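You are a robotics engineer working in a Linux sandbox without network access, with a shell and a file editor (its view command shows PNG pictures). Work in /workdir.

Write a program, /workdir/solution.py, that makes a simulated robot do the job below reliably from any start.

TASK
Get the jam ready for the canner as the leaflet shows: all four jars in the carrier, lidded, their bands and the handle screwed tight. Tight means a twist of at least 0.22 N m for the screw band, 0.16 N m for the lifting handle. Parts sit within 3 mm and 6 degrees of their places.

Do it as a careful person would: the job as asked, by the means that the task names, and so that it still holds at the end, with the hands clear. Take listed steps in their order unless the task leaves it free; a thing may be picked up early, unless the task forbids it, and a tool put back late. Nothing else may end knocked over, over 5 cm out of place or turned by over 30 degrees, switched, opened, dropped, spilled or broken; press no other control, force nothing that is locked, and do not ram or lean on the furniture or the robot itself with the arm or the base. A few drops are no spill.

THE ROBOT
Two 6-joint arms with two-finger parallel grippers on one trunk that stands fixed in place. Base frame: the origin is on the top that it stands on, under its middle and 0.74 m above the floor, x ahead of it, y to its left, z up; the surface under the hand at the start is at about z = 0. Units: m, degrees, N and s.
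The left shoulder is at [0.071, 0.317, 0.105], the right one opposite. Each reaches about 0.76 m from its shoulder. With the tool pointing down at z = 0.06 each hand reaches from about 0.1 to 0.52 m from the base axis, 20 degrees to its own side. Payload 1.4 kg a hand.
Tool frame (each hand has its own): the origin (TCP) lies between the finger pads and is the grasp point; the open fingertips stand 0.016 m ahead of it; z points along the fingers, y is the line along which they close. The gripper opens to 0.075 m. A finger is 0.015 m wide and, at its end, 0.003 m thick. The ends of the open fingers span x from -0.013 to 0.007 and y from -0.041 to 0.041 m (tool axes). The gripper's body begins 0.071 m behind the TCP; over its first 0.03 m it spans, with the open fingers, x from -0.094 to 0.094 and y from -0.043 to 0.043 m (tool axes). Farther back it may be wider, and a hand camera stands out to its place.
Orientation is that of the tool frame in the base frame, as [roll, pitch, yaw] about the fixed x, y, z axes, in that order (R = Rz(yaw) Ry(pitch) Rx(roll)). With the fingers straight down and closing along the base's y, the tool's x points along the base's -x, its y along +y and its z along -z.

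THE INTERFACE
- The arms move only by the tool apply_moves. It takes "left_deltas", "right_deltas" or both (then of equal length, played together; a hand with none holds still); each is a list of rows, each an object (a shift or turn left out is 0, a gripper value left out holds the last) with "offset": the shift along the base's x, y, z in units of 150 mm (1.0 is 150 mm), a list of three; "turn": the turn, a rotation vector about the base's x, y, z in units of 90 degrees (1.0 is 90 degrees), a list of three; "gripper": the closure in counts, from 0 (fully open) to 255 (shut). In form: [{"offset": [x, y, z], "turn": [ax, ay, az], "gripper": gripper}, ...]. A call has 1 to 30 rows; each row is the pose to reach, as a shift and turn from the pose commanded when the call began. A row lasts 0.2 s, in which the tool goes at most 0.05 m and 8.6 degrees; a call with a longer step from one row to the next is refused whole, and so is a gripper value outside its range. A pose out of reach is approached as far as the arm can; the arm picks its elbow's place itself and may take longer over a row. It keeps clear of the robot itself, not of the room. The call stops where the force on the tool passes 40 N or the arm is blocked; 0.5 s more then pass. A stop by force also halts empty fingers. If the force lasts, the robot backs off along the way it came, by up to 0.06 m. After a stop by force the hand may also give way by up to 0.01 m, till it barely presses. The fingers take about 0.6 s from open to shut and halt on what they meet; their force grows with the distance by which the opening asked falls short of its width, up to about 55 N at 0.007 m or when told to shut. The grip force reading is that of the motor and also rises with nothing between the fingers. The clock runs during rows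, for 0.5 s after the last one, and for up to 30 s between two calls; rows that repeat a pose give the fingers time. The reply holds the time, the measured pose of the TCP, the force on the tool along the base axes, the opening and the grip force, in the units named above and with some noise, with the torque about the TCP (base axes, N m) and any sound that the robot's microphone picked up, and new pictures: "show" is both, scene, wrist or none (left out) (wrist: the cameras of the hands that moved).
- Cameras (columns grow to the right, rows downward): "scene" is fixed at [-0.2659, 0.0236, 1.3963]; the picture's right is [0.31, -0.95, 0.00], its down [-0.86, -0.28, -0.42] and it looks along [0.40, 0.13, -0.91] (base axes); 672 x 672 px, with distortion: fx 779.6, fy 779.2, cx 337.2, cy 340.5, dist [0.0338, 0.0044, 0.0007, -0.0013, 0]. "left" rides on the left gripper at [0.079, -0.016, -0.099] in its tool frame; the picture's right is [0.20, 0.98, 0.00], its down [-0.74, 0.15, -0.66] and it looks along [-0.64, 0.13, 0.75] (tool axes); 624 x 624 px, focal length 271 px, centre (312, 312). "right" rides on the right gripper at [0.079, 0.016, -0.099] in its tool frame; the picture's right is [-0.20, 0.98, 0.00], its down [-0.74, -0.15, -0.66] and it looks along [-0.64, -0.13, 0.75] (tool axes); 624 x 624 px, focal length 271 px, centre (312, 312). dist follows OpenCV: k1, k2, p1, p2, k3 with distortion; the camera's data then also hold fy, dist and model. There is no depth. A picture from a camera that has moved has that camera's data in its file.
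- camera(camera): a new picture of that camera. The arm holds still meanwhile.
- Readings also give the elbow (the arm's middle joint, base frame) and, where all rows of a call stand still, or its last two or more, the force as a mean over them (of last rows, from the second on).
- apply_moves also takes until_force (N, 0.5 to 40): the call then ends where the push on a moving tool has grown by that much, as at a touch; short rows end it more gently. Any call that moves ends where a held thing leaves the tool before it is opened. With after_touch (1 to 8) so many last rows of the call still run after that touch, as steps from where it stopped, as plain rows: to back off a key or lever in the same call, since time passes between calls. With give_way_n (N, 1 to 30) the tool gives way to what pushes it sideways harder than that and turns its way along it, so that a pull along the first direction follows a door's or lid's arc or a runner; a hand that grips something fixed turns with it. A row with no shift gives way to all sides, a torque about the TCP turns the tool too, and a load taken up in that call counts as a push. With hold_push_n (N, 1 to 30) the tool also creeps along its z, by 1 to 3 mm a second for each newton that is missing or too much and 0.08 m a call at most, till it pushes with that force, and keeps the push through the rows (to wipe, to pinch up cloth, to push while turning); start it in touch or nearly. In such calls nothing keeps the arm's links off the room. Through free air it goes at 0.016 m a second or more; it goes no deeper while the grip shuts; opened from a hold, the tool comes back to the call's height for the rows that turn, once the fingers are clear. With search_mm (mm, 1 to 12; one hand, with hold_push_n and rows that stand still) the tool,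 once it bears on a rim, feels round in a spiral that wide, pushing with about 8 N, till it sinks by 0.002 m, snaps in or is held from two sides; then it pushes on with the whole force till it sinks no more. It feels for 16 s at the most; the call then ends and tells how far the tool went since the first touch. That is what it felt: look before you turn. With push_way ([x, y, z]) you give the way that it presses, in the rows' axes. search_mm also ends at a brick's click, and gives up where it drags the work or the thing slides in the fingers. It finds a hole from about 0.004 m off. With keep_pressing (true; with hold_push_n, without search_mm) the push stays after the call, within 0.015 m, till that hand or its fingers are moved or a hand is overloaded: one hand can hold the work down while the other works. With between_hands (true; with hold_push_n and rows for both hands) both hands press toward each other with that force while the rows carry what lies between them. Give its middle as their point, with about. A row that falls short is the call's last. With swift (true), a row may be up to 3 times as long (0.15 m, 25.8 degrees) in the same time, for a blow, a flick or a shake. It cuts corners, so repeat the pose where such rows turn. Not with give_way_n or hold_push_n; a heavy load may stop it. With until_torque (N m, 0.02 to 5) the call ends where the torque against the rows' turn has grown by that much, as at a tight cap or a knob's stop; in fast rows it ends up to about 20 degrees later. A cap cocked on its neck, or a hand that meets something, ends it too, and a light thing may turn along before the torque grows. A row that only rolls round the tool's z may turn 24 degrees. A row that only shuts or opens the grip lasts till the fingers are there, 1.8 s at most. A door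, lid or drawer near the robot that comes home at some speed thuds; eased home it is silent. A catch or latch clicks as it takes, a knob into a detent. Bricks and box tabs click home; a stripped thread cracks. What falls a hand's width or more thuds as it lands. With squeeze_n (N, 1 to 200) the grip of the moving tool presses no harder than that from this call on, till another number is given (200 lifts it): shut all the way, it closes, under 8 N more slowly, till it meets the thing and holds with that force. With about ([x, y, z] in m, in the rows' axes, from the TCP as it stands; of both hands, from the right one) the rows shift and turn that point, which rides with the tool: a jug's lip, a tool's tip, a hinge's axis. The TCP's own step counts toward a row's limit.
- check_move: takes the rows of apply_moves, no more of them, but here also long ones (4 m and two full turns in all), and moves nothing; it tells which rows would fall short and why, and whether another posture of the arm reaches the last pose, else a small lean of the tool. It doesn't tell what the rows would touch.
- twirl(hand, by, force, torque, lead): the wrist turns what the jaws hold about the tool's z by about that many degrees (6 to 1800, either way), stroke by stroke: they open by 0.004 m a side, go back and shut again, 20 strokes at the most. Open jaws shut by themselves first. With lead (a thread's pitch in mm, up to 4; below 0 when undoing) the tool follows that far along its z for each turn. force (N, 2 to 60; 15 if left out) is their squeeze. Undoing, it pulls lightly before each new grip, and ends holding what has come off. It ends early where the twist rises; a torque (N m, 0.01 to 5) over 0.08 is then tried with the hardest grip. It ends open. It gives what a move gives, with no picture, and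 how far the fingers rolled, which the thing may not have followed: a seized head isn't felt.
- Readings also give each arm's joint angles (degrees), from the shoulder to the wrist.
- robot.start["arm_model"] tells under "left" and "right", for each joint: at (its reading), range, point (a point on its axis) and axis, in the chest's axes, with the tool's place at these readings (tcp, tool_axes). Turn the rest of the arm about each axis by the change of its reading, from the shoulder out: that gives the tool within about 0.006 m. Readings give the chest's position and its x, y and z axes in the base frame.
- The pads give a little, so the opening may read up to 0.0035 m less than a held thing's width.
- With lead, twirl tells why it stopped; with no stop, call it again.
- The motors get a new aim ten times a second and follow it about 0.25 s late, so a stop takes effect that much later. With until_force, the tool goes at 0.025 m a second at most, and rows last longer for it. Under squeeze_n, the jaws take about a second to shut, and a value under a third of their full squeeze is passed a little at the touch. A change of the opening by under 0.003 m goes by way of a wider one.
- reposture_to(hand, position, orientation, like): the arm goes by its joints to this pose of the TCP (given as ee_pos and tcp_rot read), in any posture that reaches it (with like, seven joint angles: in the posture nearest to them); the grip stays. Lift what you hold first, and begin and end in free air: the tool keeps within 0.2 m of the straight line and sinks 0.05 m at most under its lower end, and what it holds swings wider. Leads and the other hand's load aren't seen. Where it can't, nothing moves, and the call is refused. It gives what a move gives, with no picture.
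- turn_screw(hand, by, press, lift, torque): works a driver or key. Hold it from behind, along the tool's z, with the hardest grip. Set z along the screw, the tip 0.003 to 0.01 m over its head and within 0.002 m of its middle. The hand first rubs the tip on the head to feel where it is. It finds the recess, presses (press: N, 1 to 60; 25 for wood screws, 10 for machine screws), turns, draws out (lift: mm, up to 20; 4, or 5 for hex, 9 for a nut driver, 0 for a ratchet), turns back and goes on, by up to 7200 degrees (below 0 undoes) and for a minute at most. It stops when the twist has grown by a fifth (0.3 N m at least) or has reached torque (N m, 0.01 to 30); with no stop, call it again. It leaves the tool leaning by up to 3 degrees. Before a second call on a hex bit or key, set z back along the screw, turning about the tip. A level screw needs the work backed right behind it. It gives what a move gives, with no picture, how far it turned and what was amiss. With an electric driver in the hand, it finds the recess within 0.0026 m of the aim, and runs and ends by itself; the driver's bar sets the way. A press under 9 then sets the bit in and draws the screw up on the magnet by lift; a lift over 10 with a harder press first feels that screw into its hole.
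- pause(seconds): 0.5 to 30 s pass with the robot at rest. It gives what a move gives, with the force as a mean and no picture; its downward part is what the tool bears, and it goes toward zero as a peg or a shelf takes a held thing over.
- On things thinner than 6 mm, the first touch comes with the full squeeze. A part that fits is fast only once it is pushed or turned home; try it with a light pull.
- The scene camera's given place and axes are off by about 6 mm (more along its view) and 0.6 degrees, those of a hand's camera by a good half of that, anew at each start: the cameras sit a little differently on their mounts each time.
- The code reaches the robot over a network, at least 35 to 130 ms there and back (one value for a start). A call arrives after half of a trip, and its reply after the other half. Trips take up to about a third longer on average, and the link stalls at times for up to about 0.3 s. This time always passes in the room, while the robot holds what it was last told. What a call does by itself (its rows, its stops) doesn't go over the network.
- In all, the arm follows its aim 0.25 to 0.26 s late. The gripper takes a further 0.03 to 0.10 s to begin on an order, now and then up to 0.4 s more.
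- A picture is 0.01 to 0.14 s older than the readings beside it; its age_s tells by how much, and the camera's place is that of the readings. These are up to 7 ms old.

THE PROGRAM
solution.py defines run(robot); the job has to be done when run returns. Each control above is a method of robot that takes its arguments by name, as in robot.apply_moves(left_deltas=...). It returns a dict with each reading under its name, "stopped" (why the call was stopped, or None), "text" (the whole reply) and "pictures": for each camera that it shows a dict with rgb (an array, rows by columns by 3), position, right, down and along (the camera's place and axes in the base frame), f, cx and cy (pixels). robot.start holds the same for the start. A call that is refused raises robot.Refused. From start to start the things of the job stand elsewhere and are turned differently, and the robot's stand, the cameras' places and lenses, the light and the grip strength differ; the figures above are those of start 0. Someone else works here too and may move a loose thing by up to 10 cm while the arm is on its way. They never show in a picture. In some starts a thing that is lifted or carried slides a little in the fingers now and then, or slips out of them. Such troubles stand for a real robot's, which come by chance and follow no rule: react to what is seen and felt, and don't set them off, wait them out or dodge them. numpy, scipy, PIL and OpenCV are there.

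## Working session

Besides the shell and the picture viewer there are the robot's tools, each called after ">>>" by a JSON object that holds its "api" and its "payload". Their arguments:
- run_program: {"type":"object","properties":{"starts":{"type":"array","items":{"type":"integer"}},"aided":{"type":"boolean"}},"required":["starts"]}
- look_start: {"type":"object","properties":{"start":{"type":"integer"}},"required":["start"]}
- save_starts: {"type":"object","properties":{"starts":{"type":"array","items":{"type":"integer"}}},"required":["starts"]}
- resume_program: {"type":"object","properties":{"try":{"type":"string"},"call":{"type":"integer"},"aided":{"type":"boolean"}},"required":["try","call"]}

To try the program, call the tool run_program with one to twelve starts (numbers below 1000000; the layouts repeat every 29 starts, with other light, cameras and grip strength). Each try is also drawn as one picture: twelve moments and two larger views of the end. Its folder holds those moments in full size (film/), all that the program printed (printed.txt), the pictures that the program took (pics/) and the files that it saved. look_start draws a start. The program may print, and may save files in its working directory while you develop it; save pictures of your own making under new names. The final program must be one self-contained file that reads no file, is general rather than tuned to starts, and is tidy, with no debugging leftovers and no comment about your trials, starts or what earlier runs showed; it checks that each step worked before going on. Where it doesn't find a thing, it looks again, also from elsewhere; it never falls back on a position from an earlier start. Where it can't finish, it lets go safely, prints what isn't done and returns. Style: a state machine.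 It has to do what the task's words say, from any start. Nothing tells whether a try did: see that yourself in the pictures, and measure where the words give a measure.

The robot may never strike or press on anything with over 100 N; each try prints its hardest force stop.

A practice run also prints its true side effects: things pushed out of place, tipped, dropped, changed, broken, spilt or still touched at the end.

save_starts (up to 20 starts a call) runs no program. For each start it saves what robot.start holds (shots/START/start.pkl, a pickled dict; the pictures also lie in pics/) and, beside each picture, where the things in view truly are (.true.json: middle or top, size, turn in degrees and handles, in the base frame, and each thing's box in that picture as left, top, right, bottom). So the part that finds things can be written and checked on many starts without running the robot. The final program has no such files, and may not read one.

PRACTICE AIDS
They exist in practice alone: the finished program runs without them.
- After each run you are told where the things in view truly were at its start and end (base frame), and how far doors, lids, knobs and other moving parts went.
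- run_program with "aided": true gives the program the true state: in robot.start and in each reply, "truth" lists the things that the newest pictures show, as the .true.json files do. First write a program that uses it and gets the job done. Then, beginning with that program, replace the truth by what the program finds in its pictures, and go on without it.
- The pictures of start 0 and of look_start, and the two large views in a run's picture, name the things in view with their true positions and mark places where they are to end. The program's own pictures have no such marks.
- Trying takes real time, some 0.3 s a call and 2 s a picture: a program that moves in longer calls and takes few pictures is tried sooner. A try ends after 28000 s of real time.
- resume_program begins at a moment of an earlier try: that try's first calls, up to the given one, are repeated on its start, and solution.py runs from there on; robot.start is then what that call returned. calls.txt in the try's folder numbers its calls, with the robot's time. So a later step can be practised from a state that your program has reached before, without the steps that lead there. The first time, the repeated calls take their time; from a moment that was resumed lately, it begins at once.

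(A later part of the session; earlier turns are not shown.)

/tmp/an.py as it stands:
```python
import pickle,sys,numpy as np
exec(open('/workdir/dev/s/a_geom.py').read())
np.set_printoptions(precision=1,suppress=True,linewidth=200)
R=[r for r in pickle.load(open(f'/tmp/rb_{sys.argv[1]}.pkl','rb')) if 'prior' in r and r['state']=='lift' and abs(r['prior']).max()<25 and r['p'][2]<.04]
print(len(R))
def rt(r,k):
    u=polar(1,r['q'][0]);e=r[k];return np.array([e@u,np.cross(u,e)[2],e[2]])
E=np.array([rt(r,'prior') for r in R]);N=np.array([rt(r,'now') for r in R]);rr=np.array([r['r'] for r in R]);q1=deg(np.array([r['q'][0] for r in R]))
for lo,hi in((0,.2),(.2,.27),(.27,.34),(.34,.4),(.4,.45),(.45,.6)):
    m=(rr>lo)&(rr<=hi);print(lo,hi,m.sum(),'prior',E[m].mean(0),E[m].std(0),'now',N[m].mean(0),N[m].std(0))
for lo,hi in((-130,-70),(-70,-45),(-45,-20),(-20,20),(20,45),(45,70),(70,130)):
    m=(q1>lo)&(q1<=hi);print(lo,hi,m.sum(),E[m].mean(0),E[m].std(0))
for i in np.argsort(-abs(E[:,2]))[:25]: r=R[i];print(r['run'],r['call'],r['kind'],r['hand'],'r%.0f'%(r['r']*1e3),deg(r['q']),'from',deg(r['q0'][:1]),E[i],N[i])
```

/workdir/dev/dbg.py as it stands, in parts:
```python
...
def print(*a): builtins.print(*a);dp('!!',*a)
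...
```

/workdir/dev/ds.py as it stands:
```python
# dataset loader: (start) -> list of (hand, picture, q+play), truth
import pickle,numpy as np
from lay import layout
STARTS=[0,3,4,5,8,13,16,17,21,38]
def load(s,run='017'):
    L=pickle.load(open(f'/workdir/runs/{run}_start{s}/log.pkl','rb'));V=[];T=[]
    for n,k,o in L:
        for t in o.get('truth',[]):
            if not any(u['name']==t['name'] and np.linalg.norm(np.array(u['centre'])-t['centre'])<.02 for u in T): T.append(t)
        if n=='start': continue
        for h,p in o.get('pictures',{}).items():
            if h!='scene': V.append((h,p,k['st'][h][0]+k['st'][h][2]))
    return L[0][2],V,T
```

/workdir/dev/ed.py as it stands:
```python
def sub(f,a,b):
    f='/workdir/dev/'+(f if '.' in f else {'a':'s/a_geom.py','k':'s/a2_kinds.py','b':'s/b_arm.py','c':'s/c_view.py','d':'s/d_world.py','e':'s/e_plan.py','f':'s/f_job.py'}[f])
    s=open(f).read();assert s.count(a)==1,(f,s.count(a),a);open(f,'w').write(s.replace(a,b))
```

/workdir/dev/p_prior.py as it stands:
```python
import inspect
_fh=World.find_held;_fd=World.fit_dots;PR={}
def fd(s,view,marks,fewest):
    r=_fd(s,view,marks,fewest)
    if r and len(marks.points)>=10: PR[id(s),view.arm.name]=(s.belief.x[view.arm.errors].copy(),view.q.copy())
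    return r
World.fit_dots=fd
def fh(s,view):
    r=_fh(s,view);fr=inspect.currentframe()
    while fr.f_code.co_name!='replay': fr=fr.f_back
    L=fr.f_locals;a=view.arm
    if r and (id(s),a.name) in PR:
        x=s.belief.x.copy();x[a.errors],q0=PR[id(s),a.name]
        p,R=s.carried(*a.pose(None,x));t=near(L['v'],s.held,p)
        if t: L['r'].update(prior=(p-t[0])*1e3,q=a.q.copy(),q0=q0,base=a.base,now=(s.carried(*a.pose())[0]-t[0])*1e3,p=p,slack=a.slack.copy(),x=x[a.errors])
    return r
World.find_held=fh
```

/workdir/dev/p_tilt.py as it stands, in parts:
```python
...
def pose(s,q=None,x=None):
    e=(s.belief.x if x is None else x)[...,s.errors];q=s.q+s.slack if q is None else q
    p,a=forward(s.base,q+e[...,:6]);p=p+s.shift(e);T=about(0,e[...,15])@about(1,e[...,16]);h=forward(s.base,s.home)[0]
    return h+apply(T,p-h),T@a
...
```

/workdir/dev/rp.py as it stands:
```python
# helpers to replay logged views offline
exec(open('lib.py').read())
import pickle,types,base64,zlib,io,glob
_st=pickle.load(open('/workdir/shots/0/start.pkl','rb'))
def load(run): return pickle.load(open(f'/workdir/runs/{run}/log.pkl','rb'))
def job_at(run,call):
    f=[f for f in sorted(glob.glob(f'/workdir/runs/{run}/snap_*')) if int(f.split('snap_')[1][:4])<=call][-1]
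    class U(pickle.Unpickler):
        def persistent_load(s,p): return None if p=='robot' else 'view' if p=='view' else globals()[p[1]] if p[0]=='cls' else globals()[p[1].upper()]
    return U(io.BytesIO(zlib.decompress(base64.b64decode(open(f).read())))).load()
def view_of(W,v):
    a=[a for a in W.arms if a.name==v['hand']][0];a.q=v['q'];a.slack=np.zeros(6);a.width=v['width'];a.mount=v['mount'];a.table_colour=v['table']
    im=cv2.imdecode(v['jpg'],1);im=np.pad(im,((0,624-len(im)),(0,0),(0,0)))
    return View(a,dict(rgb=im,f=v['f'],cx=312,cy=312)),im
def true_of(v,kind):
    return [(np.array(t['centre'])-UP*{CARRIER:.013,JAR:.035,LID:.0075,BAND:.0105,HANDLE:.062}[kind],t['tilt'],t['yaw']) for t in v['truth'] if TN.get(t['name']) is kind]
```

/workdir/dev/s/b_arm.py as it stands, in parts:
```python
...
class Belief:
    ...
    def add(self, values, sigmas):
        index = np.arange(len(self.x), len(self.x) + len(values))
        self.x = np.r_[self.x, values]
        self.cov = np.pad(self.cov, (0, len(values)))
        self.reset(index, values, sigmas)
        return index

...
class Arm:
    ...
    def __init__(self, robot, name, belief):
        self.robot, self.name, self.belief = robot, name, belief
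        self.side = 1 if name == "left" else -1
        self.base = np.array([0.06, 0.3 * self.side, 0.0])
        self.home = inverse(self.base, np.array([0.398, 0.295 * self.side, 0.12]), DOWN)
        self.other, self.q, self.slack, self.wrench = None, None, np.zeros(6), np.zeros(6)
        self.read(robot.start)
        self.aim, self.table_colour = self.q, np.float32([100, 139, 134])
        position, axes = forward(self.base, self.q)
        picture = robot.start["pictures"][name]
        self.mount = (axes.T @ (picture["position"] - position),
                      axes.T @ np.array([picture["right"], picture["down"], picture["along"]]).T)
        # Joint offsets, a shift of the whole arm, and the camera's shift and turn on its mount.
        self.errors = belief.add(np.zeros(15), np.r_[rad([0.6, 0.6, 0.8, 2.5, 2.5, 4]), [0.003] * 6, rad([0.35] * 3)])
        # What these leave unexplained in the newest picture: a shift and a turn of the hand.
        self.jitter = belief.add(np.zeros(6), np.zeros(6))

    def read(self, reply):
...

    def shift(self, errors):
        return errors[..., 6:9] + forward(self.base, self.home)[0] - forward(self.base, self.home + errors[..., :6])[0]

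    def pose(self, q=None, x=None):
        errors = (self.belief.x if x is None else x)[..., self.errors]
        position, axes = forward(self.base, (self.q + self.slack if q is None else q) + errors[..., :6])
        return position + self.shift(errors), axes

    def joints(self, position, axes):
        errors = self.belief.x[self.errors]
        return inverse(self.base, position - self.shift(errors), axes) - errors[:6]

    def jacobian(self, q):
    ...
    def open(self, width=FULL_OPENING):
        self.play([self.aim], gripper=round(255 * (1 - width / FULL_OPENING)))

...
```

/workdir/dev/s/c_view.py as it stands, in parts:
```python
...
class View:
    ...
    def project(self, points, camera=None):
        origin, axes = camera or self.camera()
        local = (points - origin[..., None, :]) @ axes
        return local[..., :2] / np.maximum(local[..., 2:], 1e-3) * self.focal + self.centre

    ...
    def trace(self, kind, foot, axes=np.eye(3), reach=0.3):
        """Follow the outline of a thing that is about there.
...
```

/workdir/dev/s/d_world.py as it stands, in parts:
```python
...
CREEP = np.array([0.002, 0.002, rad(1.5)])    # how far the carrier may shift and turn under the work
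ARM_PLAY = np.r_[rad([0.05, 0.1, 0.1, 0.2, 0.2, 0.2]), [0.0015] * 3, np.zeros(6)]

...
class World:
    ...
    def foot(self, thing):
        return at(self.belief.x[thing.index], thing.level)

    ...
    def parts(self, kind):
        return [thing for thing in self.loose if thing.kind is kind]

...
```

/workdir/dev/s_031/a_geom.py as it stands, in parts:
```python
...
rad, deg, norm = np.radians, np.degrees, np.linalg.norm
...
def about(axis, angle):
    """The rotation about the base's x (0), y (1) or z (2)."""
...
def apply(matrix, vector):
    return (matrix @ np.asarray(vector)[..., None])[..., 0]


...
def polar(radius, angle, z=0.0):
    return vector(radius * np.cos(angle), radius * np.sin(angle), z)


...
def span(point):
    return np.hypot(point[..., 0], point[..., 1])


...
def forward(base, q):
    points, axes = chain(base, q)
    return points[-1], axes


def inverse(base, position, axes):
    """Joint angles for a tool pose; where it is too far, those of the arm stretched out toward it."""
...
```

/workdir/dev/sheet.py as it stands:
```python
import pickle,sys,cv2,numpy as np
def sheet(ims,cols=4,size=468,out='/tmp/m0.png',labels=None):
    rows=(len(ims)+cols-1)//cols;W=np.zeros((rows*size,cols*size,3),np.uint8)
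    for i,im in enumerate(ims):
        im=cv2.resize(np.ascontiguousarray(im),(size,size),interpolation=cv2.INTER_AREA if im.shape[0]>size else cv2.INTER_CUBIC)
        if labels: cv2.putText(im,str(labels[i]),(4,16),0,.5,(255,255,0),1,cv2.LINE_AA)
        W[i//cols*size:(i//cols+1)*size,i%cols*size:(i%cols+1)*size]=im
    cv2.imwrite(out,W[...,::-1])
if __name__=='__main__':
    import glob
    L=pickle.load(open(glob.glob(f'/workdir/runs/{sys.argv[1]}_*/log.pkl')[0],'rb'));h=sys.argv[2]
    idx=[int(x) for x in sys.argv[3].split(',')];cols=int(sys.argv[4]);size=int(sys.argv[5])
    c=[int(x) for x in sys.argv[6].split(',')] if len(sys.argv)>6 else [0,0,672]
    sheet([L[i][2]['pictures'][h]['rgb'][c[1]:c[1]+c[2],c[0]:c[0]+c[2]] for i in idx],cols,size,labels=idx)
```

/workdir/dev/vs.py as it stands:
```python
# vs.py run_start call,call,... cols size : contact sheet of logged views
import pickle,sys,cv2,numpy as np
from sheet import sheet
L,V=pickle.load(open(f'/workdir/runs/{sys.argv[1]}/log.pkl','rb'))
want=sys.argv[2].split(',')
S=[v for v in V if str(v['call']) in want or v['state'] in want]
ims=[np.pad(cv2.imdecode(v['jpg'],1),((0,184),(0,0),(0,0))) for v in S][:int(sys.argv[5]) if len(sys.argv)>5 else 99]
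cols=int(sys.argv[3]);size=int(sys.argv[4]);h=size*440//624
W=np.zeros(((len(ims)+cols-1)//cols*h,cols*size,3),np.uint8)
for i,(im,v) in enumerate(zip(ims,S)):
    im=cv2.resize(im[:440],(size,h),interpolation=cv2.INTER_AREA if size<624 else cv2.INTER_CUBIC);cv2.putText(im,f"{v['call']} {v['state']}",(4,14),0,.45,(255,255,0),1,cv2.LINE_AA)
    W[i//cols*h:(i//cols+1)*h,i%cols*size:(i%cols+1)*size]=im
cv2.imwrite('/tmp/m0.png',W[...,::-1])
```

```bash
cd /workdir && head -c 6000 runs/031_start12/out.txt; echo ....; head -c 9000 runs/031_start16/out.txt
```

```text
[6 17s] start 
[11 38s] seek_carrier 
[24 90s] calibrate 
   l [ 0.1 -0.2  0.  -1.9  0.  -1. ] [ 3.2 -3.5 -0.2 -0.2 -3.8 -1.1] sd [0.6 0.3 0.6 0.5 0.1 0.5] [3.  2.8 1.8 0.9 1.1 1.6]
   r [ 1.2  0.4 -0.4 -6.5 -2.8 -1. ] [-1.3  2.5  1.7  7.2 -0.4 -5. ] sd [0.4 0.5 0.8 0.8 0.2 0.5] [3.2 2.9 2.5 1.6 1.8 2. ]
   missing 13 n 0 C [365.7 298.1   0. ] leaflet None
!! survey: no clear route for the right arm
[47 187s] recover -> choose
[47 187s] choose 
!! survey: no clear route for the right arm
[71 288s] recover -> choose
[71 288s] choose 
!! survey: no clear route for the right arm
[95 390s] recover -> choose
[95 390s] choose 
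!! survey: no clear route for the right arm
[119 495s] recover -> choose
[119 495s] choose 
!! survey: no clear route for the right arm
[143 600s] recover -> choose
[143 600s] choose 
!! survey: no clear route for the right arm
[167 705s] recover -> choose
[167 705s] choose 
!! survey: no clear route for the right arm
[191 808s] recover -> choose
[191 808s] choose 
!! survey: no clear route for the right arm
[215 912s] recover -> choose
[215 912s] choose 
!! survey: no clear route for the right arm
[239 1013s] recover -> choose
[239 1013s] choose 
!! survey: no clear route for the right arm
[263 1117s] recover -> choose
[263 1117s] choose 
!! survey: no clear route for the right arm
[287 1223s] recover -> choose
[287 1223s] choose 
!! survey: no clear route for the right arm
[311 1327s] recover -> choose
[311 1327s] choose 
!! survey: no clear route for the right arm
[335 1431s] recover -> choose
[335 1431s] choose 
!! survey: no clear route for the right arm
[359 1535s] recover -> choose
[359 1535s] choose 
!! survey: no clear route for the right arm
[383 1639s] recover -> choose
[383 1639s] choose 
!! survey: no clear route for the right arm
[407 1744s] recover -> choose
[407 1744s] choose 
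!! survey: no clear route for the right arm
[431 1848s] recover -> choose
[431 1848s] choose 
!! survey: no clear route for the right arm
[455 1952s] recover -> choose
[455 1952s] choose 
!! survey: no clear route for the right arm
[479 2055s] recover -> choose
[479 2055s] choose 
!! survey: no clear route for the right arm
[503 2159s] recover -> choose
[503 2159s] choose 
!! survey: no clear route for the right arm
[527 2262s] recover -> choose
[527 2262s] choose 
!! survey: no clear route for the right arm
[551 2366s] recover -> choose
[551 2366s] choose 
!! survey: no clear route for the right arm
[575 2471s] recover -> choose
[575 2471s] choose 
!! survey: no clear route for the right arm
[599 2574s] recover -> choose
[599 2574s] choose 
!! survey: no clear route for the right arm
[623 2677s] recover -> choose
[623 2677s] choose 
!! survey: no clear route for the right arm
[647 2780s] recover -> choose
[647 2780s] choose 
!! survey: no clear route for the right arm
[671 2885s] recover -> choose
[671 2885s] choose 
!! survey: no clear route for the right arm
[695 2991s] recover -> choose
[695 2991s] choose 
!! survey: no clear route for the right arm
[719 3092s] recover -> choose
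[719 3092s] choose 
!! survey: no clear route for the right arm
[743 3192s] recover -> finish
[744 3194s] finish 
!! Not done: 4 jar(s) not in place, 4 lid(s) not in place, 4 band(s) not in place, 1 handle(s) not in place
END calls 744 time 3193.5 cpu 337.22031292
....
[5 16s] start 
[7 24s] seek_carrier 
[23 89s] calibrate 
   l [ 0.2 -0.2 -0.4 -3.4  0.1 -1.8] [-0.9 -1.4  1.7  0.4  0.3 -2.5] sd [0.5 0.3 0.7 0.7 0.2 0.6] [2.9 2.6 1.9 1.3 1.5 1.7]
   r [-0.4  0.1 -0.2  1.3 -0.   2.6] [ 2.1  1.  -1.4 -0.3 -2.7 -0.6] sd [0.5 0.3 0.6 0.5 0.2 0.6] [2.8 2.6 1.8 1.  1.2 1.6]
   missing 13 n 0 C [ 264.5 -117.1    0. ] leaflet None
[37 149s] survey 
   l [-0.1  0.4 -1.  -3.1 -0.2 -2.2] [ 0.7  0.4  2.2  1.8 -1.2 -3.9] sd [0.3 0.2 0.5 0.4 0.1 0.4] [2.8 2.4 1.9 0.9 1.2 1.5]
   r [ 0.1  0.2 -0.2  1.3  0.3  2.7] [ 1.9 -1.4  0.1 -0.4 -2.6 -0.7] sd [0.3 0.2 0.5 0.4 0.1 0.4] [2.7 2.3 1.7 0.7 0.9 1.5]
   missing 0 n 13 C [ 258.6 -116.4    0. ] leaflet (array([448., -84.,   0.]), np.float64(2.5))
[37 149s] choose === jar right lean 15 from [202.3 100. ] r425 roll 0 to 0 [270.2 -51.4] r326 roll 0 stroke None 0.0 cost -2.0
[41 166s] approach seen-true [-1.5 -0.3  0. ]
     settle [-0.8 -0.9 -2.8] -> [-0.8 -0.9 -2.8] [-0.2  0.2 -0. ] 0
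     settle [-1.2 -0.6  2.5] -> [ 0.1 -0.5  1.1] [ 0.1 -0.4  0.1] 2
[45 174s] grasp 
[46 177s] lift w 0.0536 grip [-0.   0.1  4.7] tilt [-0.8  0.4] sd [0.6 0.3 1.2] held True abs [-4.5 -0.3  1.9] truetilt 1
[47 181s] carry w 0.0536 grip [-0.3  0.2  4.4] tilt [-0.7  1. ] sd [0.6 0.3 1.1] held True REL [-0.1 -0.1 -1.1] dots True car True truetilt 0
     settle [-0.5 -1.6 -2. ] -> [-0.5 -0.4 -1.4] [-0.   0.4 -1.1] 3
[53 192s] place off [-0.4 -1.  -1. ] F [0.  0.9 6. ] -> release
[55 196s] release 
[56 198s] check share 0.98 measured None true (array([ 0.5,  0. , -0. ]), 0) 
[56 198s] choose === jar left lean 15 from [361.3 115.5] r353 roll 0 to None [216.  60.] r286 roll 0 stroke None 0.0 cost -0.8
[62 223s] approach seen-true [-1.7 -2.4  0. ]
     settle [-1.5  0.4 -0.7] -> [-1.5  0.4 -0.7] [ 0.1  0.1 -0.2] 0
     settle [ 0.  -0.6  1.5] -> [ 0.  -0.6  1.5] [-0.1 -0.2 -0. ] 0
[64 227s] grasp 
[65 229s] lift w 0.0532 grip [-0.6 -0.2  6.7] tilt [0.9 0. ] sd [0.9 0.3 1.5] held True abs [-0.  -2.5 -2.3] truetilt 1
[66 234s] carry w 0.0532 grip [ 0.3 -0.2  4.8] tilt [0.8 0.2] sd [0.8 0.3 1.2] held True abs [-1.8 -1.4 -0.6] truetilt 0
     settle [-0.6  1.1 -0.1] -> [-0.6  1.1 -0.1] [0.2 0.2 0.4] 0
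[69 238s] place off [-0.3  1.3  0.5] F [-0.7  0.3 10.3] -> release
[71 241s] release 
[72 244s] check 
[72 244s] choose === jar right lean 15 from [215.5  62.9] r395 roll 0 to 3 [ 323.7 -127. ] r315 roll 0 stroke None 0.0 cost -1.3
[79 271s] approach seen-true [-1.1 -1.2  0. ]
     settle [ 0.4 -0.4 -1.1] -> [ 0.4 -0.4 -1.1] [-0.1  0.1  0. ] 0
     settle [-0.4 -1.1  1.5] -> [-0.4 -1.1  1.5] [ 0.2 -0.   0.1] 0
[81 275s] grasp 
[82 277s] lift w 0.0536 grip [-0.8  0.1  5.6] tilt [-0.4  0.4] sd [0.6 0.2 1. ] held True abs [-2.1 -1.4  1.1] truetilt 1
[84 284s] carry w 0.0536 grip [-1.1  0.1  6.2] tilt [-0.4  1.1] sd [0.6 0.2 1. ] held True REL [-0.6 -0.1 -1.6] dots True car True truetilt 0
     settle [-0.7 -1.5 -1.1] -> [ 0.1 -0.3  0.3] [ 0.2  0.1 -2. ] 4
[91 297s] place off [-1.4  0.1 -1.8] F [0.8 0.  7.3] -> release
[93 301s] release 
[94 304s] check share 0.97 measured None true (array([ 0. , -0.5, -0. ]), 0) 
[94 304s] choose === jar left lean 29 from [77.6 92.1] r209 roll -40 to None [152.  28.] r287 roll -10 stroke None 0.0 cost 1.1
!! approach: the jar isn't where it was
!! recover: no clear route for the left arm
[102 332s] recover -> choose
[102 332s] choose 
[104 339s] survey 
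   l [-0.5  0.4 -0.5 -3.3 -0.  -1.7] [-0.7 -0.2  1.4  2.3  1.  -3.8] sd [0.3 0.1 0.3 0.2 0.1 0.3] [2.7 2.2 1.3 0.7 0.7 1.1]
   r [ 0.2  0.8 -0.3  1.1  0.2  2.3] [ 2.2 -0.3 -2.   0.9 -3.  -0.4] sd [0.3 0.1 0.2 0.2 0.1 0.3] [2.6 2.2 1.1 0.5 0.6 0.9]
   missing 0 n 11 C [ 258.6 -115.2    0. ] leaflet (array([448., -84.,   0.]), np.float64(2.5))
[104 339s] choose === jar left lean 35 from [77.5 93. ] r208 roll -50 to None [200.  60.] r278 roll -50 stroke None 0.0 cost 1.4
!! approach: the jar isn't where it was
[110 358s] recover -> choose
[110 358s] choose === jar right lean 35 from [78.1 92.6] r393 roll 60 to 1 [ 193.7 -103.5] r238 roll -20 stroke None 0.0 cost 1.7
[117 389s] approach seen-true [-2.6  1.1  0. ]
     settle [-1.7 -1.6 -1.3] -> [-1.7 -1.6 -1.3] [-0.4  0.2 -0. ] 0
     settle [-0.7 -0.6  1.8] -> [ 0.5 -0.4  1.3] [ 0.  -0.5  0.2] 2
[121 398s] grasp 
[122 400s] lift w 0.0536 grip [0.2 0.  2.2] tilt [-0.2 -0. ] sd [0.5 0.2 1. ] held True abs [-0.2 -1.1  3.4] truetilt 1
[124 408s] carry w 0.0536 grip [0.4 0.  1.9] tilt [-0.3  0.2] sd [0.5 0.2 1. ] held True REL [-1.1 -1.5  1.2] dots True car True truetilt 1
     settle [-0.9 -2.6 -0.8] -> [-0.5 -0.2 -0.3] [-0.1 -0.  -0.2] 3
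[130 419s] place off [-1.2 -0.3  0.9] F [-0.8 -0.8  8.5] -> release
[132 421s] release 
[133 424s] check share 0.98 measured None true (array([ 1. ,  1.5, -0. ]), 0) 
[133 424s] choose === jar left lean 35 from [553.  199.3] r503 roll -50 to None [280.  60.] r326 roll 0 stroke None 0.0 cost 4.4
!! approach: the jar isn't where it was
[143 462s] recover -> choose
[143 462s] choose === jar left lean 35 from [550.3 198.3] r501 roll 0 to None [280.  60.] r326 roll 50 stroke None 0.0 cost 6.1
[146 473s] approach seen-true [-1.1 -5.   0. ]
[146 473s] choose === jar left lean 35 from [551.9 194. ] r503 roll -60 to None [280.  60.] r326 roll 50 stroke None 0.0 cost 7.4
!! approach: the jar isn't where it was
[152 493s] recover -> choose
[152 493s] choose === jar left lean 35 from [551.1 197.7] r502 roll -50 to None [216.  60.] r286 roll -50 stroke None 0.0 cost 7.3
!! approach: the jar isn't where it was
[159 516s] recover -> choose
[159 516s] choose === jar left lean 35 from [550.3 197.7] r501 roll -50 to None [280.  60.] r326 roll 0 stroke None 0.0 cost 7.3
!! approach: the jar isn't where it was
[167 540s] recover -> choose
[167 540s] choose === jar left lean -24 from [551.7 198.6] r502 roll 120 to None [216.  60.] r286 roll 100 stroke None 0.0 cost 7.9
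!! approach: no clear route for the left arm
[171 553s] recover -> choose
[171 553s] choose === jar left lean 35 from [552.  198.5] r502 roll -50 to None [264.  60.] r315 roll -40 stroke None 0.0 cost 7.9
!! approach: the jar isn't where it was
[179 577s] recover -> choose
[179 577s] choose === jar left lean 35 from [552.2 198.8] r502 roll -50 to None [264.  60.] r315 roll 0 stroke None 0.0 cost 9.2
!! approach: the jar isn't where it was
[187 602s] recover -> choose
[187 602s] choose === jar left lean -24 from [551.9 198.5] r502 roll 120 to None [216.  60.] r286 roll 100 stroke None 0.0 cost 8.9
!! approach: no clear route for the left arm
[191 616s] recover -> choose
[191 616s] choose === jar left lean 35 from [551.1 198.5] r501 roll -50 to None [264.  60.] r315 roll -40 stroke None 0.0 cost 9.9
!! approach: the jar isn't where it was
[199 640s] recover -> choose
[199 640s] choose === jar left lean 35 from [550.7 198.6] r501 roll -50 to None [264.  60.] r315 roll 0 stroke None 0.0 cost 11.1
!! approach: the jar isn't where it was
[207 664s] recover -> choose
[207 664s] choose === jar left lean -24 from [551.5 198.5] r502 roll 120 to None [216.  60.] r286 roll 100 stroke None 0.0 cost 9.9
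!! approach: no clear route for the left arm
[211 678s] recover -> choose
[211 678s] choose === jar left lean 35 from [551.2 198.5] r502 roll -50 to None [264.  60.] r315 roll -40 stroke None 0.0 cost 11.9
!! approach: the jar isn't where it was
[218 700s] recover -> choose
[218 700s] choose === jar left lean -34 from [552.8 198.8] r503 roll 110 to None [168.  44.] r278 roll 100 stroke None 0.0 cost 12.3
[222 716s] approach seen-true [ 0.3 -3.7  0. ]
     settle [1.4 1.1 3.7] -> [1.4 1.1 3.7] [ 0.4 -0.7  0. ] 0
     settle [0.9 0.8 1.7] -> [0.1 0.6 1.5] [ 0.5 -0.1  0.1] 6
[230 732s] grasp 
[231 735s] lift w 0.0536 grip [-1.9  0.   5.7] tilt [-0.4  0.7] sd [0.6 0.2 1. ] held True abs [ 0.1 -2.2  0.1] truetilt 1
[233 745s] carry w 0.0536 grip [-2.1  0.   5.6] tilt [-0.6  1. ] sd [0.5 0.2 0.8] held True abs [-1.5 -1.4  1.9] truetilt 1
     settle [ 0.3  0.2 -1.6] -> [ 0.3  0.2 -1.6] [0.2 0.  0.1] 0
[236 749s] place off [ 1.1 -1.4  1.3] F [0.6 1.4 5.8] -> release
[238 752s] release 
[239 754s] check 
[239 754s] choose === jar right lean 15 from [169.8  44.6] r362 roll 0 to 2 [ 246.7 -180.8] r221 roll 0 stroke None 0.0 cost -1.8
[246 782s] approach seen-true [-1.1 -1.2  0. ]
     settle [-0.3 -0.8 -0.9] -> [-0.3 -0.8 -0.9] [-0.5  0.3 -0.1] 0
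     settle [ 0.7 -0.8  1.6] -> [-0.3 -0.5  1.6] [-0.1 -0.2  0.4] 6
[254 799s] grasp 
[255 801s] lift w 0.0536 grip [0.3 0.1 4.7] tilt [-0.4 -0.1] sd [0.6 0.2 0.8] held True abs [-3.4 -1.1  0.4] truetilt 1
[257 808s] carry w 0.0536 grip [0.2 0.1 4.9] tilt [-0.7 -0.1] sd [0.5 0.2 0.8] held True REL [ 0.3  0.1 -0.9] dots True car True truetilt 0
     settle [-0.8 -1.5 -0.8] -> [-0.5 -0.3 -0.7] [ 0.2  0.2 -1.3] 2
[262 818s] place off [-1.4 -0.6 -1. ] F [0.  0.7 7.3] -> release
[264 821s] release 
[265 824s] check share 0.97 measured None true (array([-0.5, -0. , -0. ]), 0) 
[265 824s] choose === lid right lean 15 from [ 410.5 -409.8] r367 roll 0 to 2 [ 246.7 -180.9] r221 roll 0 str
```

```bash
cd /workdir/dev && python - <<'P'
import pickle
L,V=pickle.load(open('/workdir/runs/031_start16/log.pkl','rb'))
print([(v['call'],v['state']) for v in V if 94<v['call']<225])
P
python vs.py 031_start16 98,99,107,108,139,140,145,146,149,156,163,164 3 520
```

```text
[(99, 'approach'), (101, 'recover'), (102, 'recover'), (104, 'survey'), (106, 'approach'), (108, 'recover'), (110, 'recover'), (116, 'approach'), (117, 'approach'), (122, 'lift'), (124, 'carry'), (133, 'check'), (138, 'approach'), (139, 'approach'), (141, 'recover'), (143, 'recover'), (146, 'approach'), (149, 'approach'), (151, 'recover'), (152, 'recover'), (154, 'approach'), (155, 'approach'), (157, 'recover'), (159, 'recover'), (162, 'approach'), (163, 'approach'), (165, 'recover'), (167, 'recover'), (170, 'recover'), (171, 'recover'), (174, 'approach'), (175, 'approach'), (177, 'recover'), (179, 'recover'), (182, 'approach'), (183, 'approach'), (185, 'recover'), (187, 'recover'), (190, 'recover'), (191, 'recover'), (194, 'approach'), (195, 'approach'), (197, 'recover'), (199, 'recover'), (202, 'approach'), (203, 'approach'),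 (205, 'recover'), (207, 'recover'), (210, 'recover'), (211, 'recover'), (213, 'approach'), (214, 'approach'), (216, 'recover'), (218, 'recover'), (221, 'approach'), (222, 'approach')]
```

View /tmp/m0.png

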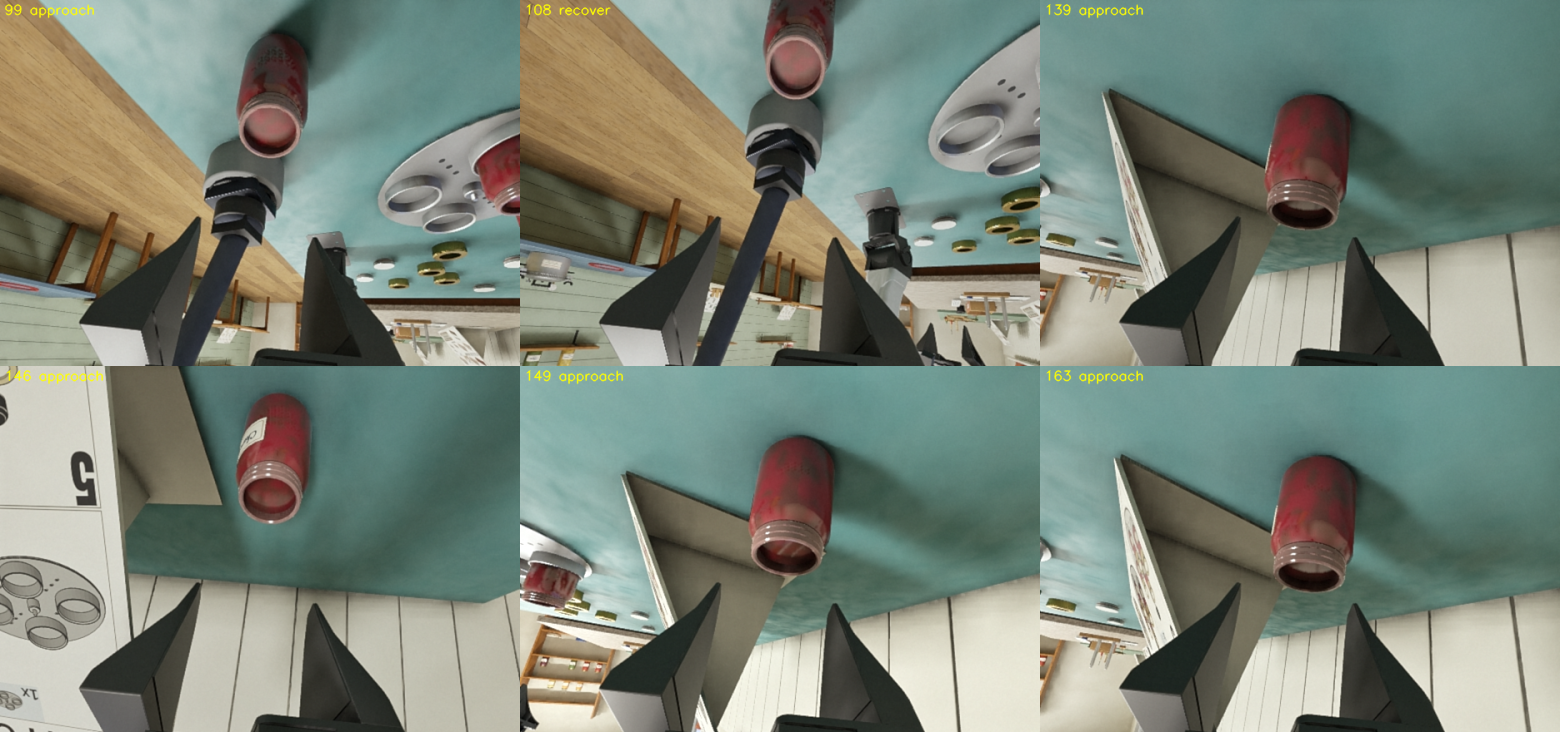

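```bash
cd /workdir/dev && cat > /tmp/t_a.py <<'P'
exec(open('rp.py').read())
import sys
run=sys.argv[1];calls=list(map(int,sys.argv[2].split(',')));kind=globals()[sys.argv[3]]
L,V=load(run);out=[]
for v in V:
    if v['call'] in calls:
        J=job_at(run,v['call']-1);W=J.world;W.belief.x=np.r_[v['x'],W.belief.x[len(v['x']):]] if len(v['x'])<len(W.belief.x) else v['x'].copy()
        n=len(W.belief.x);W.belief.cov=np.pad(W.belief.cov,(0,n-len(W.belief.cov)))
        view,im=view_of(W,v);p=view.arm.pose()[0]
        t=min(true_of(v,kind),key=lambda t:span(t[0]-p))
        th=min(W.parts(kind),key=lambda t:span(W.foot(t)-p));foot=W.foot(th)
        r=view.trace(kind,foot);print(v['call'],foot*1e3,t[0]*1e3,r and (len(r[0].points),r[1]))
        im=im.copy()
        if r:
            m=r[0];P1=view.project(foot+m.points);M=P1+(m.offsets-(P1*m.normals).sum(1))[:,None]*m.normals
        rings=np.vstack([polar(radius,np.arange(96)*np.pi/48,h) for radius,h in kind.rings]);P0=view.project(foot+rings)
        c=(P0.min(0)+P0.max(0))/2;h=int(max(np.ptp(P0,axis=0).max()*.7,40));x0,y0=(c-h).astype(int);k=500/(2*h)
        big=cv2.resize(np.pad(im,((400,600),(400,400),(0,0)))[y0+400:y0+400+2*h,x0+400:x0+400+2*h],(500,500),interpolation=cv2.INTER_CUBIC)
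        for P,col,s in ((P0,(0,0,255),1),)+(((M,(255,0,255),3),) if r else ()):
            for q in P: cv2.circle(big,tuple(((q-[x0,y0]+.5)*k).astype(int)),s,col,-1)
        cv2.putText(big,f"{v['call']} {r and round(r[1],2)}",(3,14),0,.5,(255,255,0),1,cv2.LINE_AA);out.append(big)
out+=[out[0]*0]*(-len(out)%3)
cv2.imwrite('/tmp/m0.png',np.vstack([np.hstack(out[i:i+3]) for i in range(0,len(out),3)])[...,::-1])
P
cat lib.py; python /tmp/t_a.py 031_start16 99,106,138,139,149,163 JAR
```

```text
import glob,os
for f in sorted(glob.glob('/workdir/dev/s/*.py'),key=lambda f:os.path.basename(f).replace('a_geom','a0')): exec(compile(open(f).read(),f,'exec'))
np.set_printoptions(precision=2,suppress=True,linewidth=190)
TN={'jar carrier':CARRIER,'jam jar':JAR,'jar lid':LID,'screw band':BAND,'lifting handle':HANDLE}
99 [77.63 92.14  0.  ] [79. 92.  0.] (42, np.float64(0.4166666666666667))
106 [77.46 93.03  0.  ] [79. 92.  0.] (41, np.float64(0.4166666666666667))
138 [553.   199.31   0.  ] [553. 199.   0.] (41, np.float64(0.5416666666666666))
139 [554.8  196.61   0.  ] [553. 199.   0.] (38, np.float64(0.375))
149 [551.91 194.03   0.  ] [553. 199.   0.] (41, np.float64(0.3333333333333333))
163 [552.95 192.27   0.  ] [554. 199.   0.] (43, np.float64(0.375))
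```

View /tmp/m0.png

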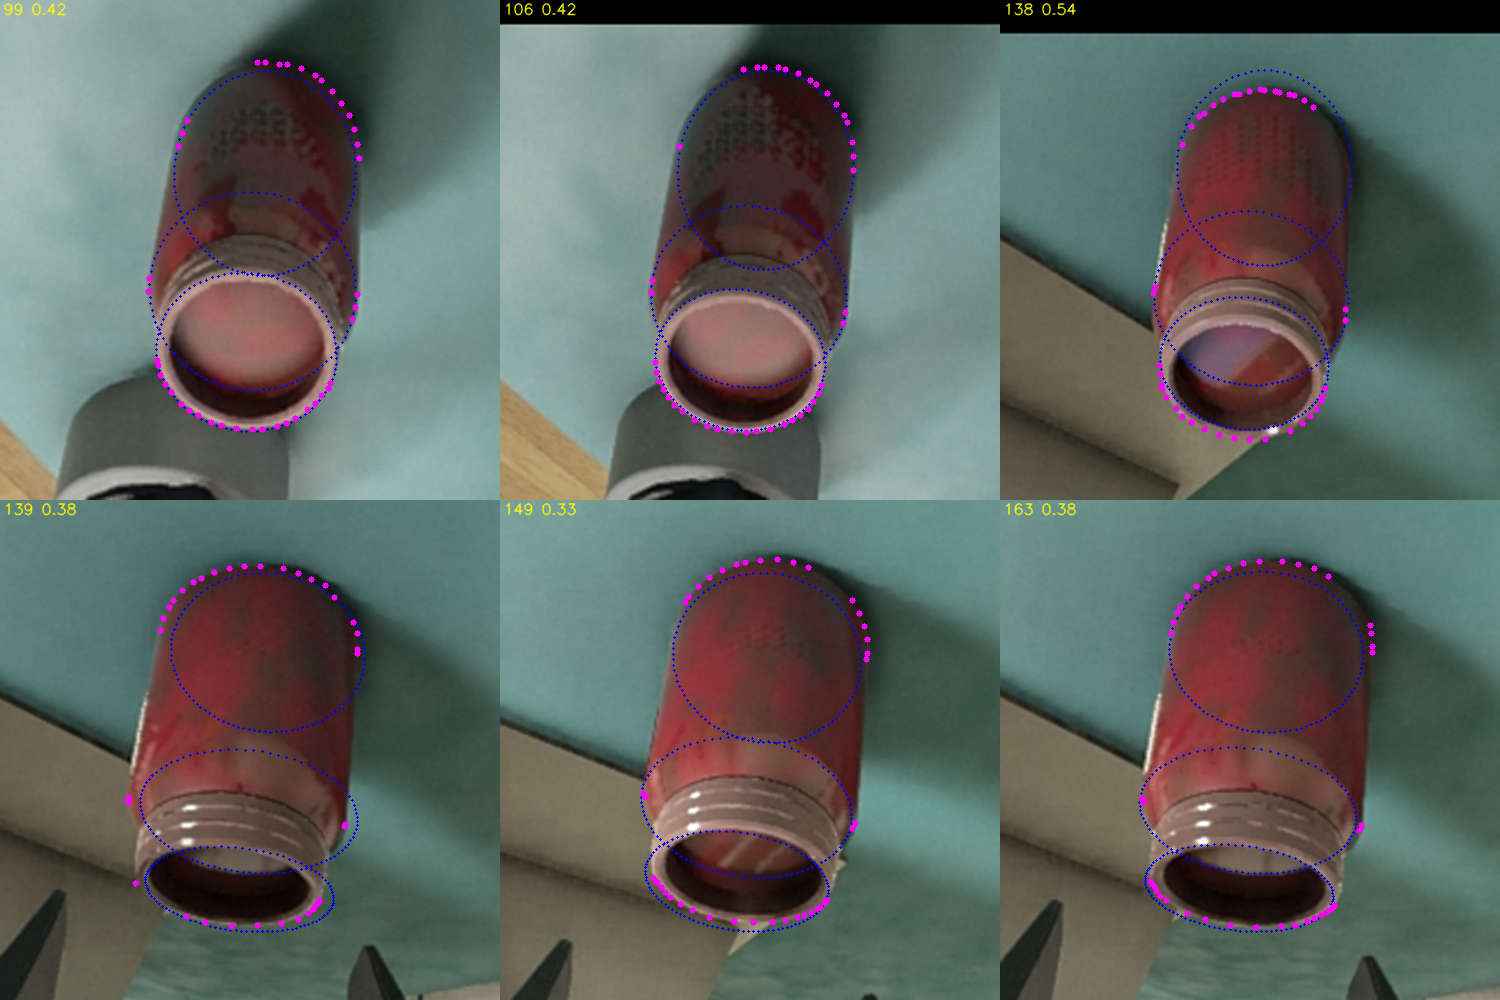

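```bash
cd /workdir/dev && cat > /tmp/e1.py <<'P'
from ed import sub
sub('b','''        # Joint offsets, a shift of the whole arm, and the camera's shift and turn on its mount.
        self.errors = belief.add(np.zeros(15), np.r_[rad([0.6, 0.6, 0.8, 2.5, 2.5, 4]), [0.003] * 6, rad([0.35] * 3)])
''','''        # Joint offsets, a shift of the whole arm, the camera's shift and turn on its mount, and the arm's sag as a tilt.
        self.errors = belief.add(rad([0, 0.7, *[0] * 14, -0.8]),
                                 np.r_[rad([0.6, 0.6, 0.8, 2.5, 2.5, 4]), [0.003] * 6, rad([0.35] * 3), rad([0.3, 0.5])])
''')
sub('b','''    def shift(self, errors):
        return errors[..., 6:9] + forward(self.base, self.home)[0] - forward(self.base, self.home + errors[..., :6])[0]

    def pose(self, q=None, x=None):
        errors = (self.belief.x if x is None else x)[..., self.errors]
        position, axes = forward(self.base, (self.q + self.slack if q is None else q) + errors[..., :6])
        return position + self.shift(errors), axes

    def joints(self, position, axes):
        errors = self.belief.x[self.errors]
        return inverse(self.base, position - self.shift(errors), axes) - errors[:6]
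''','''    def footing(self, x=None):
        """The joints' offsets, and the tilt and shift of the whole arm. At home the tool is off by the shift's error alone."""
        errors = (self.belief.x if x is None else x)[..., self.errors]
        tilt, home = about(0, errors[..., 15]) @ about(1, errors[..., 16]), forward(self.base, self.home + errors[..., :6])[0]
        return errors[..., :6], tilt, forward(self.base, self.home)[0] + errors[..., 6:9] - apply(tilt, home)

    def pose(self, q=None, x=None):
        offsets, tilt, shift = self.footing(x)
        position, axes = forward(self.base, (self.q + self.slack if q is None else q) + offsets)
        return apply(tilt, position) + shift, tilt @ axes

    def joints(self, position, axes):
        offsets, tilt, shift = self.footing()
        return inverse(self.base, (position - shift) @ tilt, tilt.T @ axes) - offsets
''')
sub('d','[0.0015] * 3, np.zeros(6)]','[0.0015] * 3, np.zeros(8)]')
P
PYTHONPATH=. python /tmp/e1.py; grep -n "\.shift(" s/*.py dbg.py mock.py pl1.py; cat pl1.py; time python rb.py t1 $(cat runs.txt) p_prior.py; python /tmp/an.py t1 | head -8
```

```text
# planner check on all layouts (truth as map)
exec(open('lib.py').read())
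import ds,pickle,sys,time,types,glob
from lay import layout
st=ds.load(0)[0];extra={s%29:ds.load(s)[2] for s in ds.STARTS}
def world_of(k):
    T=extra.get(k) or layout(k);W=World(types.SimpleNamespace(start=st));W.bare[:]=(abs(GRID[...,1])<.7)&(GRID[...,0]<.75)
    for t in T:
        kd=TN.get(t['name']);c=np.array(t['centre'])
        if kd is CARRIER: W.belief.x[W.carrier]=[*c[:2],rad(t['yaw'])]
        elif kd: W.loose.append(Thing(kd,W.belief.add(c[:2],[0,0]),clearest=1))
        elif t['name']=='leaflet':
            a=rad(t['yaw']+90);W.leaflet=(at(c,0)-polar(.093,a),a);W.bare&=((GRID-W.leaflet[0])@about(2,a))[...,0]<0
        else: W.bare&=span(GRID-c)>.05
    return W
if __name__=='__main__':
  for k in map(int,sys.argv[1].split(',')) if len(sys.argv)>1 else range(29):
    W=world_of(k);P=Planner(W);out='';t0=time.time();n0=len(W.loose)
    for kind in PARTS:
        while W.empty_seats(kind) and len(out)<400:
            if not W.parts(kind): out+=' (unknown)';W.seated[kind].add(W.empty_seats(kind)[0]);continue
            e=P.errand(kind)
            if e is None: out+=f' FAIL {kind.name} {[W.foot(t)[:2] for t in W.parts(kind)]}';W.seated[kind]=set(range(4 if kind is not HANDLE else 1));W.loose=[t for t in W.loose if t.kind is not kind];break
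            out+=f" {kind.name[0] if e.seat is not None else '>'}{e.arm.name[0].upper()}{deg(e.lean):.0f}"+(f'/{deg(e.stroke[0]-e.stroke[1]):.0f}' if e.stroke else '')
            if e.seat is None: W.belief.x[e.thing.index]=e.spot[:2]
            else: W.loose.remove(e.thing);W.seated[kind].add(e.seat)
    print(k,n0,out,'%.0fs'%(time.time()-t0),flush=True)
jar 73 mean [-0.   0.2 -0.5] sd [0.7 0.6 0.9] rms xy 0.93 worst [('0:106', 2.1), ('0:101', 1.8), ('1:78', 1.7), ('031_start17:100', 1.6), ('9:58', 1.4)]
    not found [] tilt off [('0:106', 0.9, 5)]
lid 72 mean [-0.4 -0.2  0.1] sd [0.8 0.6 0.6] rms xy 1.08 worst [('031_start16:326', 2.7), ('2:135', 2.3), ('031_start17:193', 2.1), ('031_start34:157', 2.0), ('031_start34:215', 2.0)]
    not found ['031_start15:172', '031_start15:174'] tilt off []
band 78 mean [-0.6 -0.2  0.4] sd [3.9 0.5 1.3] rms xy 3.94 worst [('031_start18:530', 26.0), ('031_start18:520', 21.6), ('031_start14:441', 3.7), ('031_start34:481', 2.1), ('6:427', 1.5)]
    not found ['031_start14:439', '031_start18:486', '031_start18:487', '031_start18:496', '031_start18:497', '031_start18:507', '031_start18:509', '031_start18:519', '031_start18:530'] tilt off [('031_start18:344', 2.3, 5), ('031_start18:486', 1.0, 27), ('031_start18:487', 0.7, 27), ('031_start18:496', 2.7, 35), ('031_start18:497', 0.8, 37), ('031_start18:507', 0.1, 37), ('031_start18:509', 0.4, 37), ('031_start18:519', 0.9, 37), ('031_start18:520', 12.5, 37), ('031_start18:529', 14.0, 35), ('031_start18:530', 11.9, 38)]
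handle 21 mean [-1.6  0.2  0.3] sd [1.  0.6 0.8] rms xy 2.04 worst [('031_start15:536', 3.6), ('2:456', 3.5), ('2:471', 3.4), ('2:465', 3.0), ('2:446', 2.7)]
    not found [] tilt off [('031_start15:534', 2.2, 5)]
no carrier ['031_start14:504', '2:446', '2:471']
unseen [('031_start14:113', 'jar'), ('031_start16:99', 'jar'), ('031_start16:106', 'jar'), ('031_start16:139', 'jar'), ('031_start16:149', 'jar'), ('031_start16:155', 'jar'), ('031_start16:163', 'jar'), ('031_start16:175', 'jar'), ('031_start16:183', 'jar'), ('031_start16:195', 'jar'), ('031_start16:203', 'jar'), ('031_start16:214', 'jar'), ('031_start18:164', 'lid')]
ghosts [('031_start34:38', [('band', array([310., 467.]))]), ('2:204', [('lid', array([ 396., -323.]))]), ('2:325', [('lid', array([ 392., -316.]))]), ('2:326', [('lid', array([ 394., -315.]))]), ('2:506', [('handle', array([181.,  10.]))]), ('2:531', [('handle', array([180.,  12.]))]), ('2:556', [('handle', array([182.,  11.]))])]
check alarms [('031_start18:178', 'lid', True, True, 0), ('031_start18:180', 'lid', False, False, 0), ('3:189', 'lid', True, True, 10), ('6:196', 'lid', True, True, 12)]
fits 4336 mean step^2 2.78 gated 78
errors mean [-0.   0.9 -0.1  0.1  0.2 -0.1 -0.4  0.2 -0.4  0.9  0.1 -2.  -0.   0.1  0.   0.1 -0.9] 
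 sd [0.4 0.3 0.5 2.1 1.6 2.1 2.  1.4 0.9 2.7 2.2 2.6 0.2 0.3 0.2 0.2 0.4]
grip [-0.4 -0.  -1. ] [1.5 0.1 2.3]
282
0 0.2 40 prior [-0.1 -0.2  0.1] [2.6 2.  0.7] now [-0.1 -0.2 -0.1] [2.6 2.  1. ]
0.2 0.27 42 prior [-0.1 -0.2  0.3] [2.6 1.8 0.8] now [-0.2 -0.4 -0.1] [2.4 1.6 0.5]
0.27 0.34 45 prior [-0.3 -0.1  0.2] [1.8 1.9 0.8] now [-0.4 -0.1  0. ] [1.9 1.8 0.6]
0.34 0.4 64 prior [-0.4 -0.5  0.1] [1.6 1.5 0.7] now [-0.6 -0.6  0. ] [1.6 1.6 0.6]
0.4 0.45 38 prior [ 0.6 -0.4  0.4] [2.5 1.8 1.1] now [ 0.7 -0.5  0.4] [2.2 1.8 0.6]
0.45 0.6 53 prior [ 0.1 -0.3  0.9] [2.1 1.6 1.1] now [ 0.2 -0.4  0.3] [1.9 1.6 0.7]
-130 -70 25 [-0.2 -0.6  0.5] [2.  1.3 0.9]
real	2m51.793s
user	5m24.897s
sys	0m4.132s
```

```bash
cd /workdir/dev && cat > /tmp/t_b.py <<'P'
exec(open('rp.py').read())
L,V=load('031_start12')
print([(v['call'],v['state'],v['hand'][0]) for v in V if v['call']<75])
import ds
for t in ds.load(12)[2]: print(t['name'],np.array(t['centre'])*1e3,t.get('yaw'))
J=job_at('031_start12',47);W=J.world
for t in W.loose: print(t.kind.name,W.foot(t)*1e3,round(t.clearest,2))
print(W.leaflet)
P
python /tmp/t_b.py; python vs.py 031_start12 $(seq -s, 25 47) 4 400
```

```text
[(8, 'seek_carrier', 'l'), (9, 'seek_carrier', 'l'), (10, 'seek_carrier', 'l'), (11, 'seek_carrier', 'l'), (12, 'calibrate', 'l'), (13, 'calibrate', 'l'), (14, 'calibrate', 'l'), (15, 'calibrate', 'l'), (16, 'calibrate', 'l'), (20, 'calibrate', 'r'), (21, 'calibrate', 'r'), (22, 'calibrate', 'r'), (23, 'calibrate', 'r'), (24, 'calibrate', 'r'), (25, 'survey', 'r'), (26, 'survey', 'r'), (27, 'survey', 'r'), (28, 'survey', 'r'), (29, 'survey', 'r'), (30, 'survey', 'r'), (33, 'survey', 'l'), (34, 'survey', 'l'), (35, 'survey', 'l'), (36, 'survey', 'l'), (37, 'survey', 'l'), (38, 'survey', 'l'), (40, 'survey', 'l'), (41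, 'survey', 'l'), (42, 'survey', 'l'), (43, 'survey', 'l'), (44, 'survey', 'l'), (45, 'survey', 'l'), (47, 'recover', 'r'), (49, 'survey', 'r'), (50, 'survey', 'r'), (51, 'survey', 'r'), (52, 'survey', 'r'), (53, 'survey', 'r'), (54, 'survey', 'r'), (57, 'survey', 'l'), (58, 'survey', 'l'), (59, 'survey', 'l'), (60, 'survey', 'l'), (61, 'survey', 'l'), (62, 'survey', 'l'), (64, 'survey', 'l'), (65, 'survey', 'l'), (66, 'survey', 'l'), (67, 'survey', 'l'), (68, 'survey', 'l'), (69, 'survey', 'l'), (71, 'recover', 'r'), (73, 'survey', 'r'), (74, 'survey', 'r')]Traceback (most recent call last):
  File "/tmp/t_b.py", line 4, in <module>
    import ds
ModuleNotFoundError: No module named 'ds'
```

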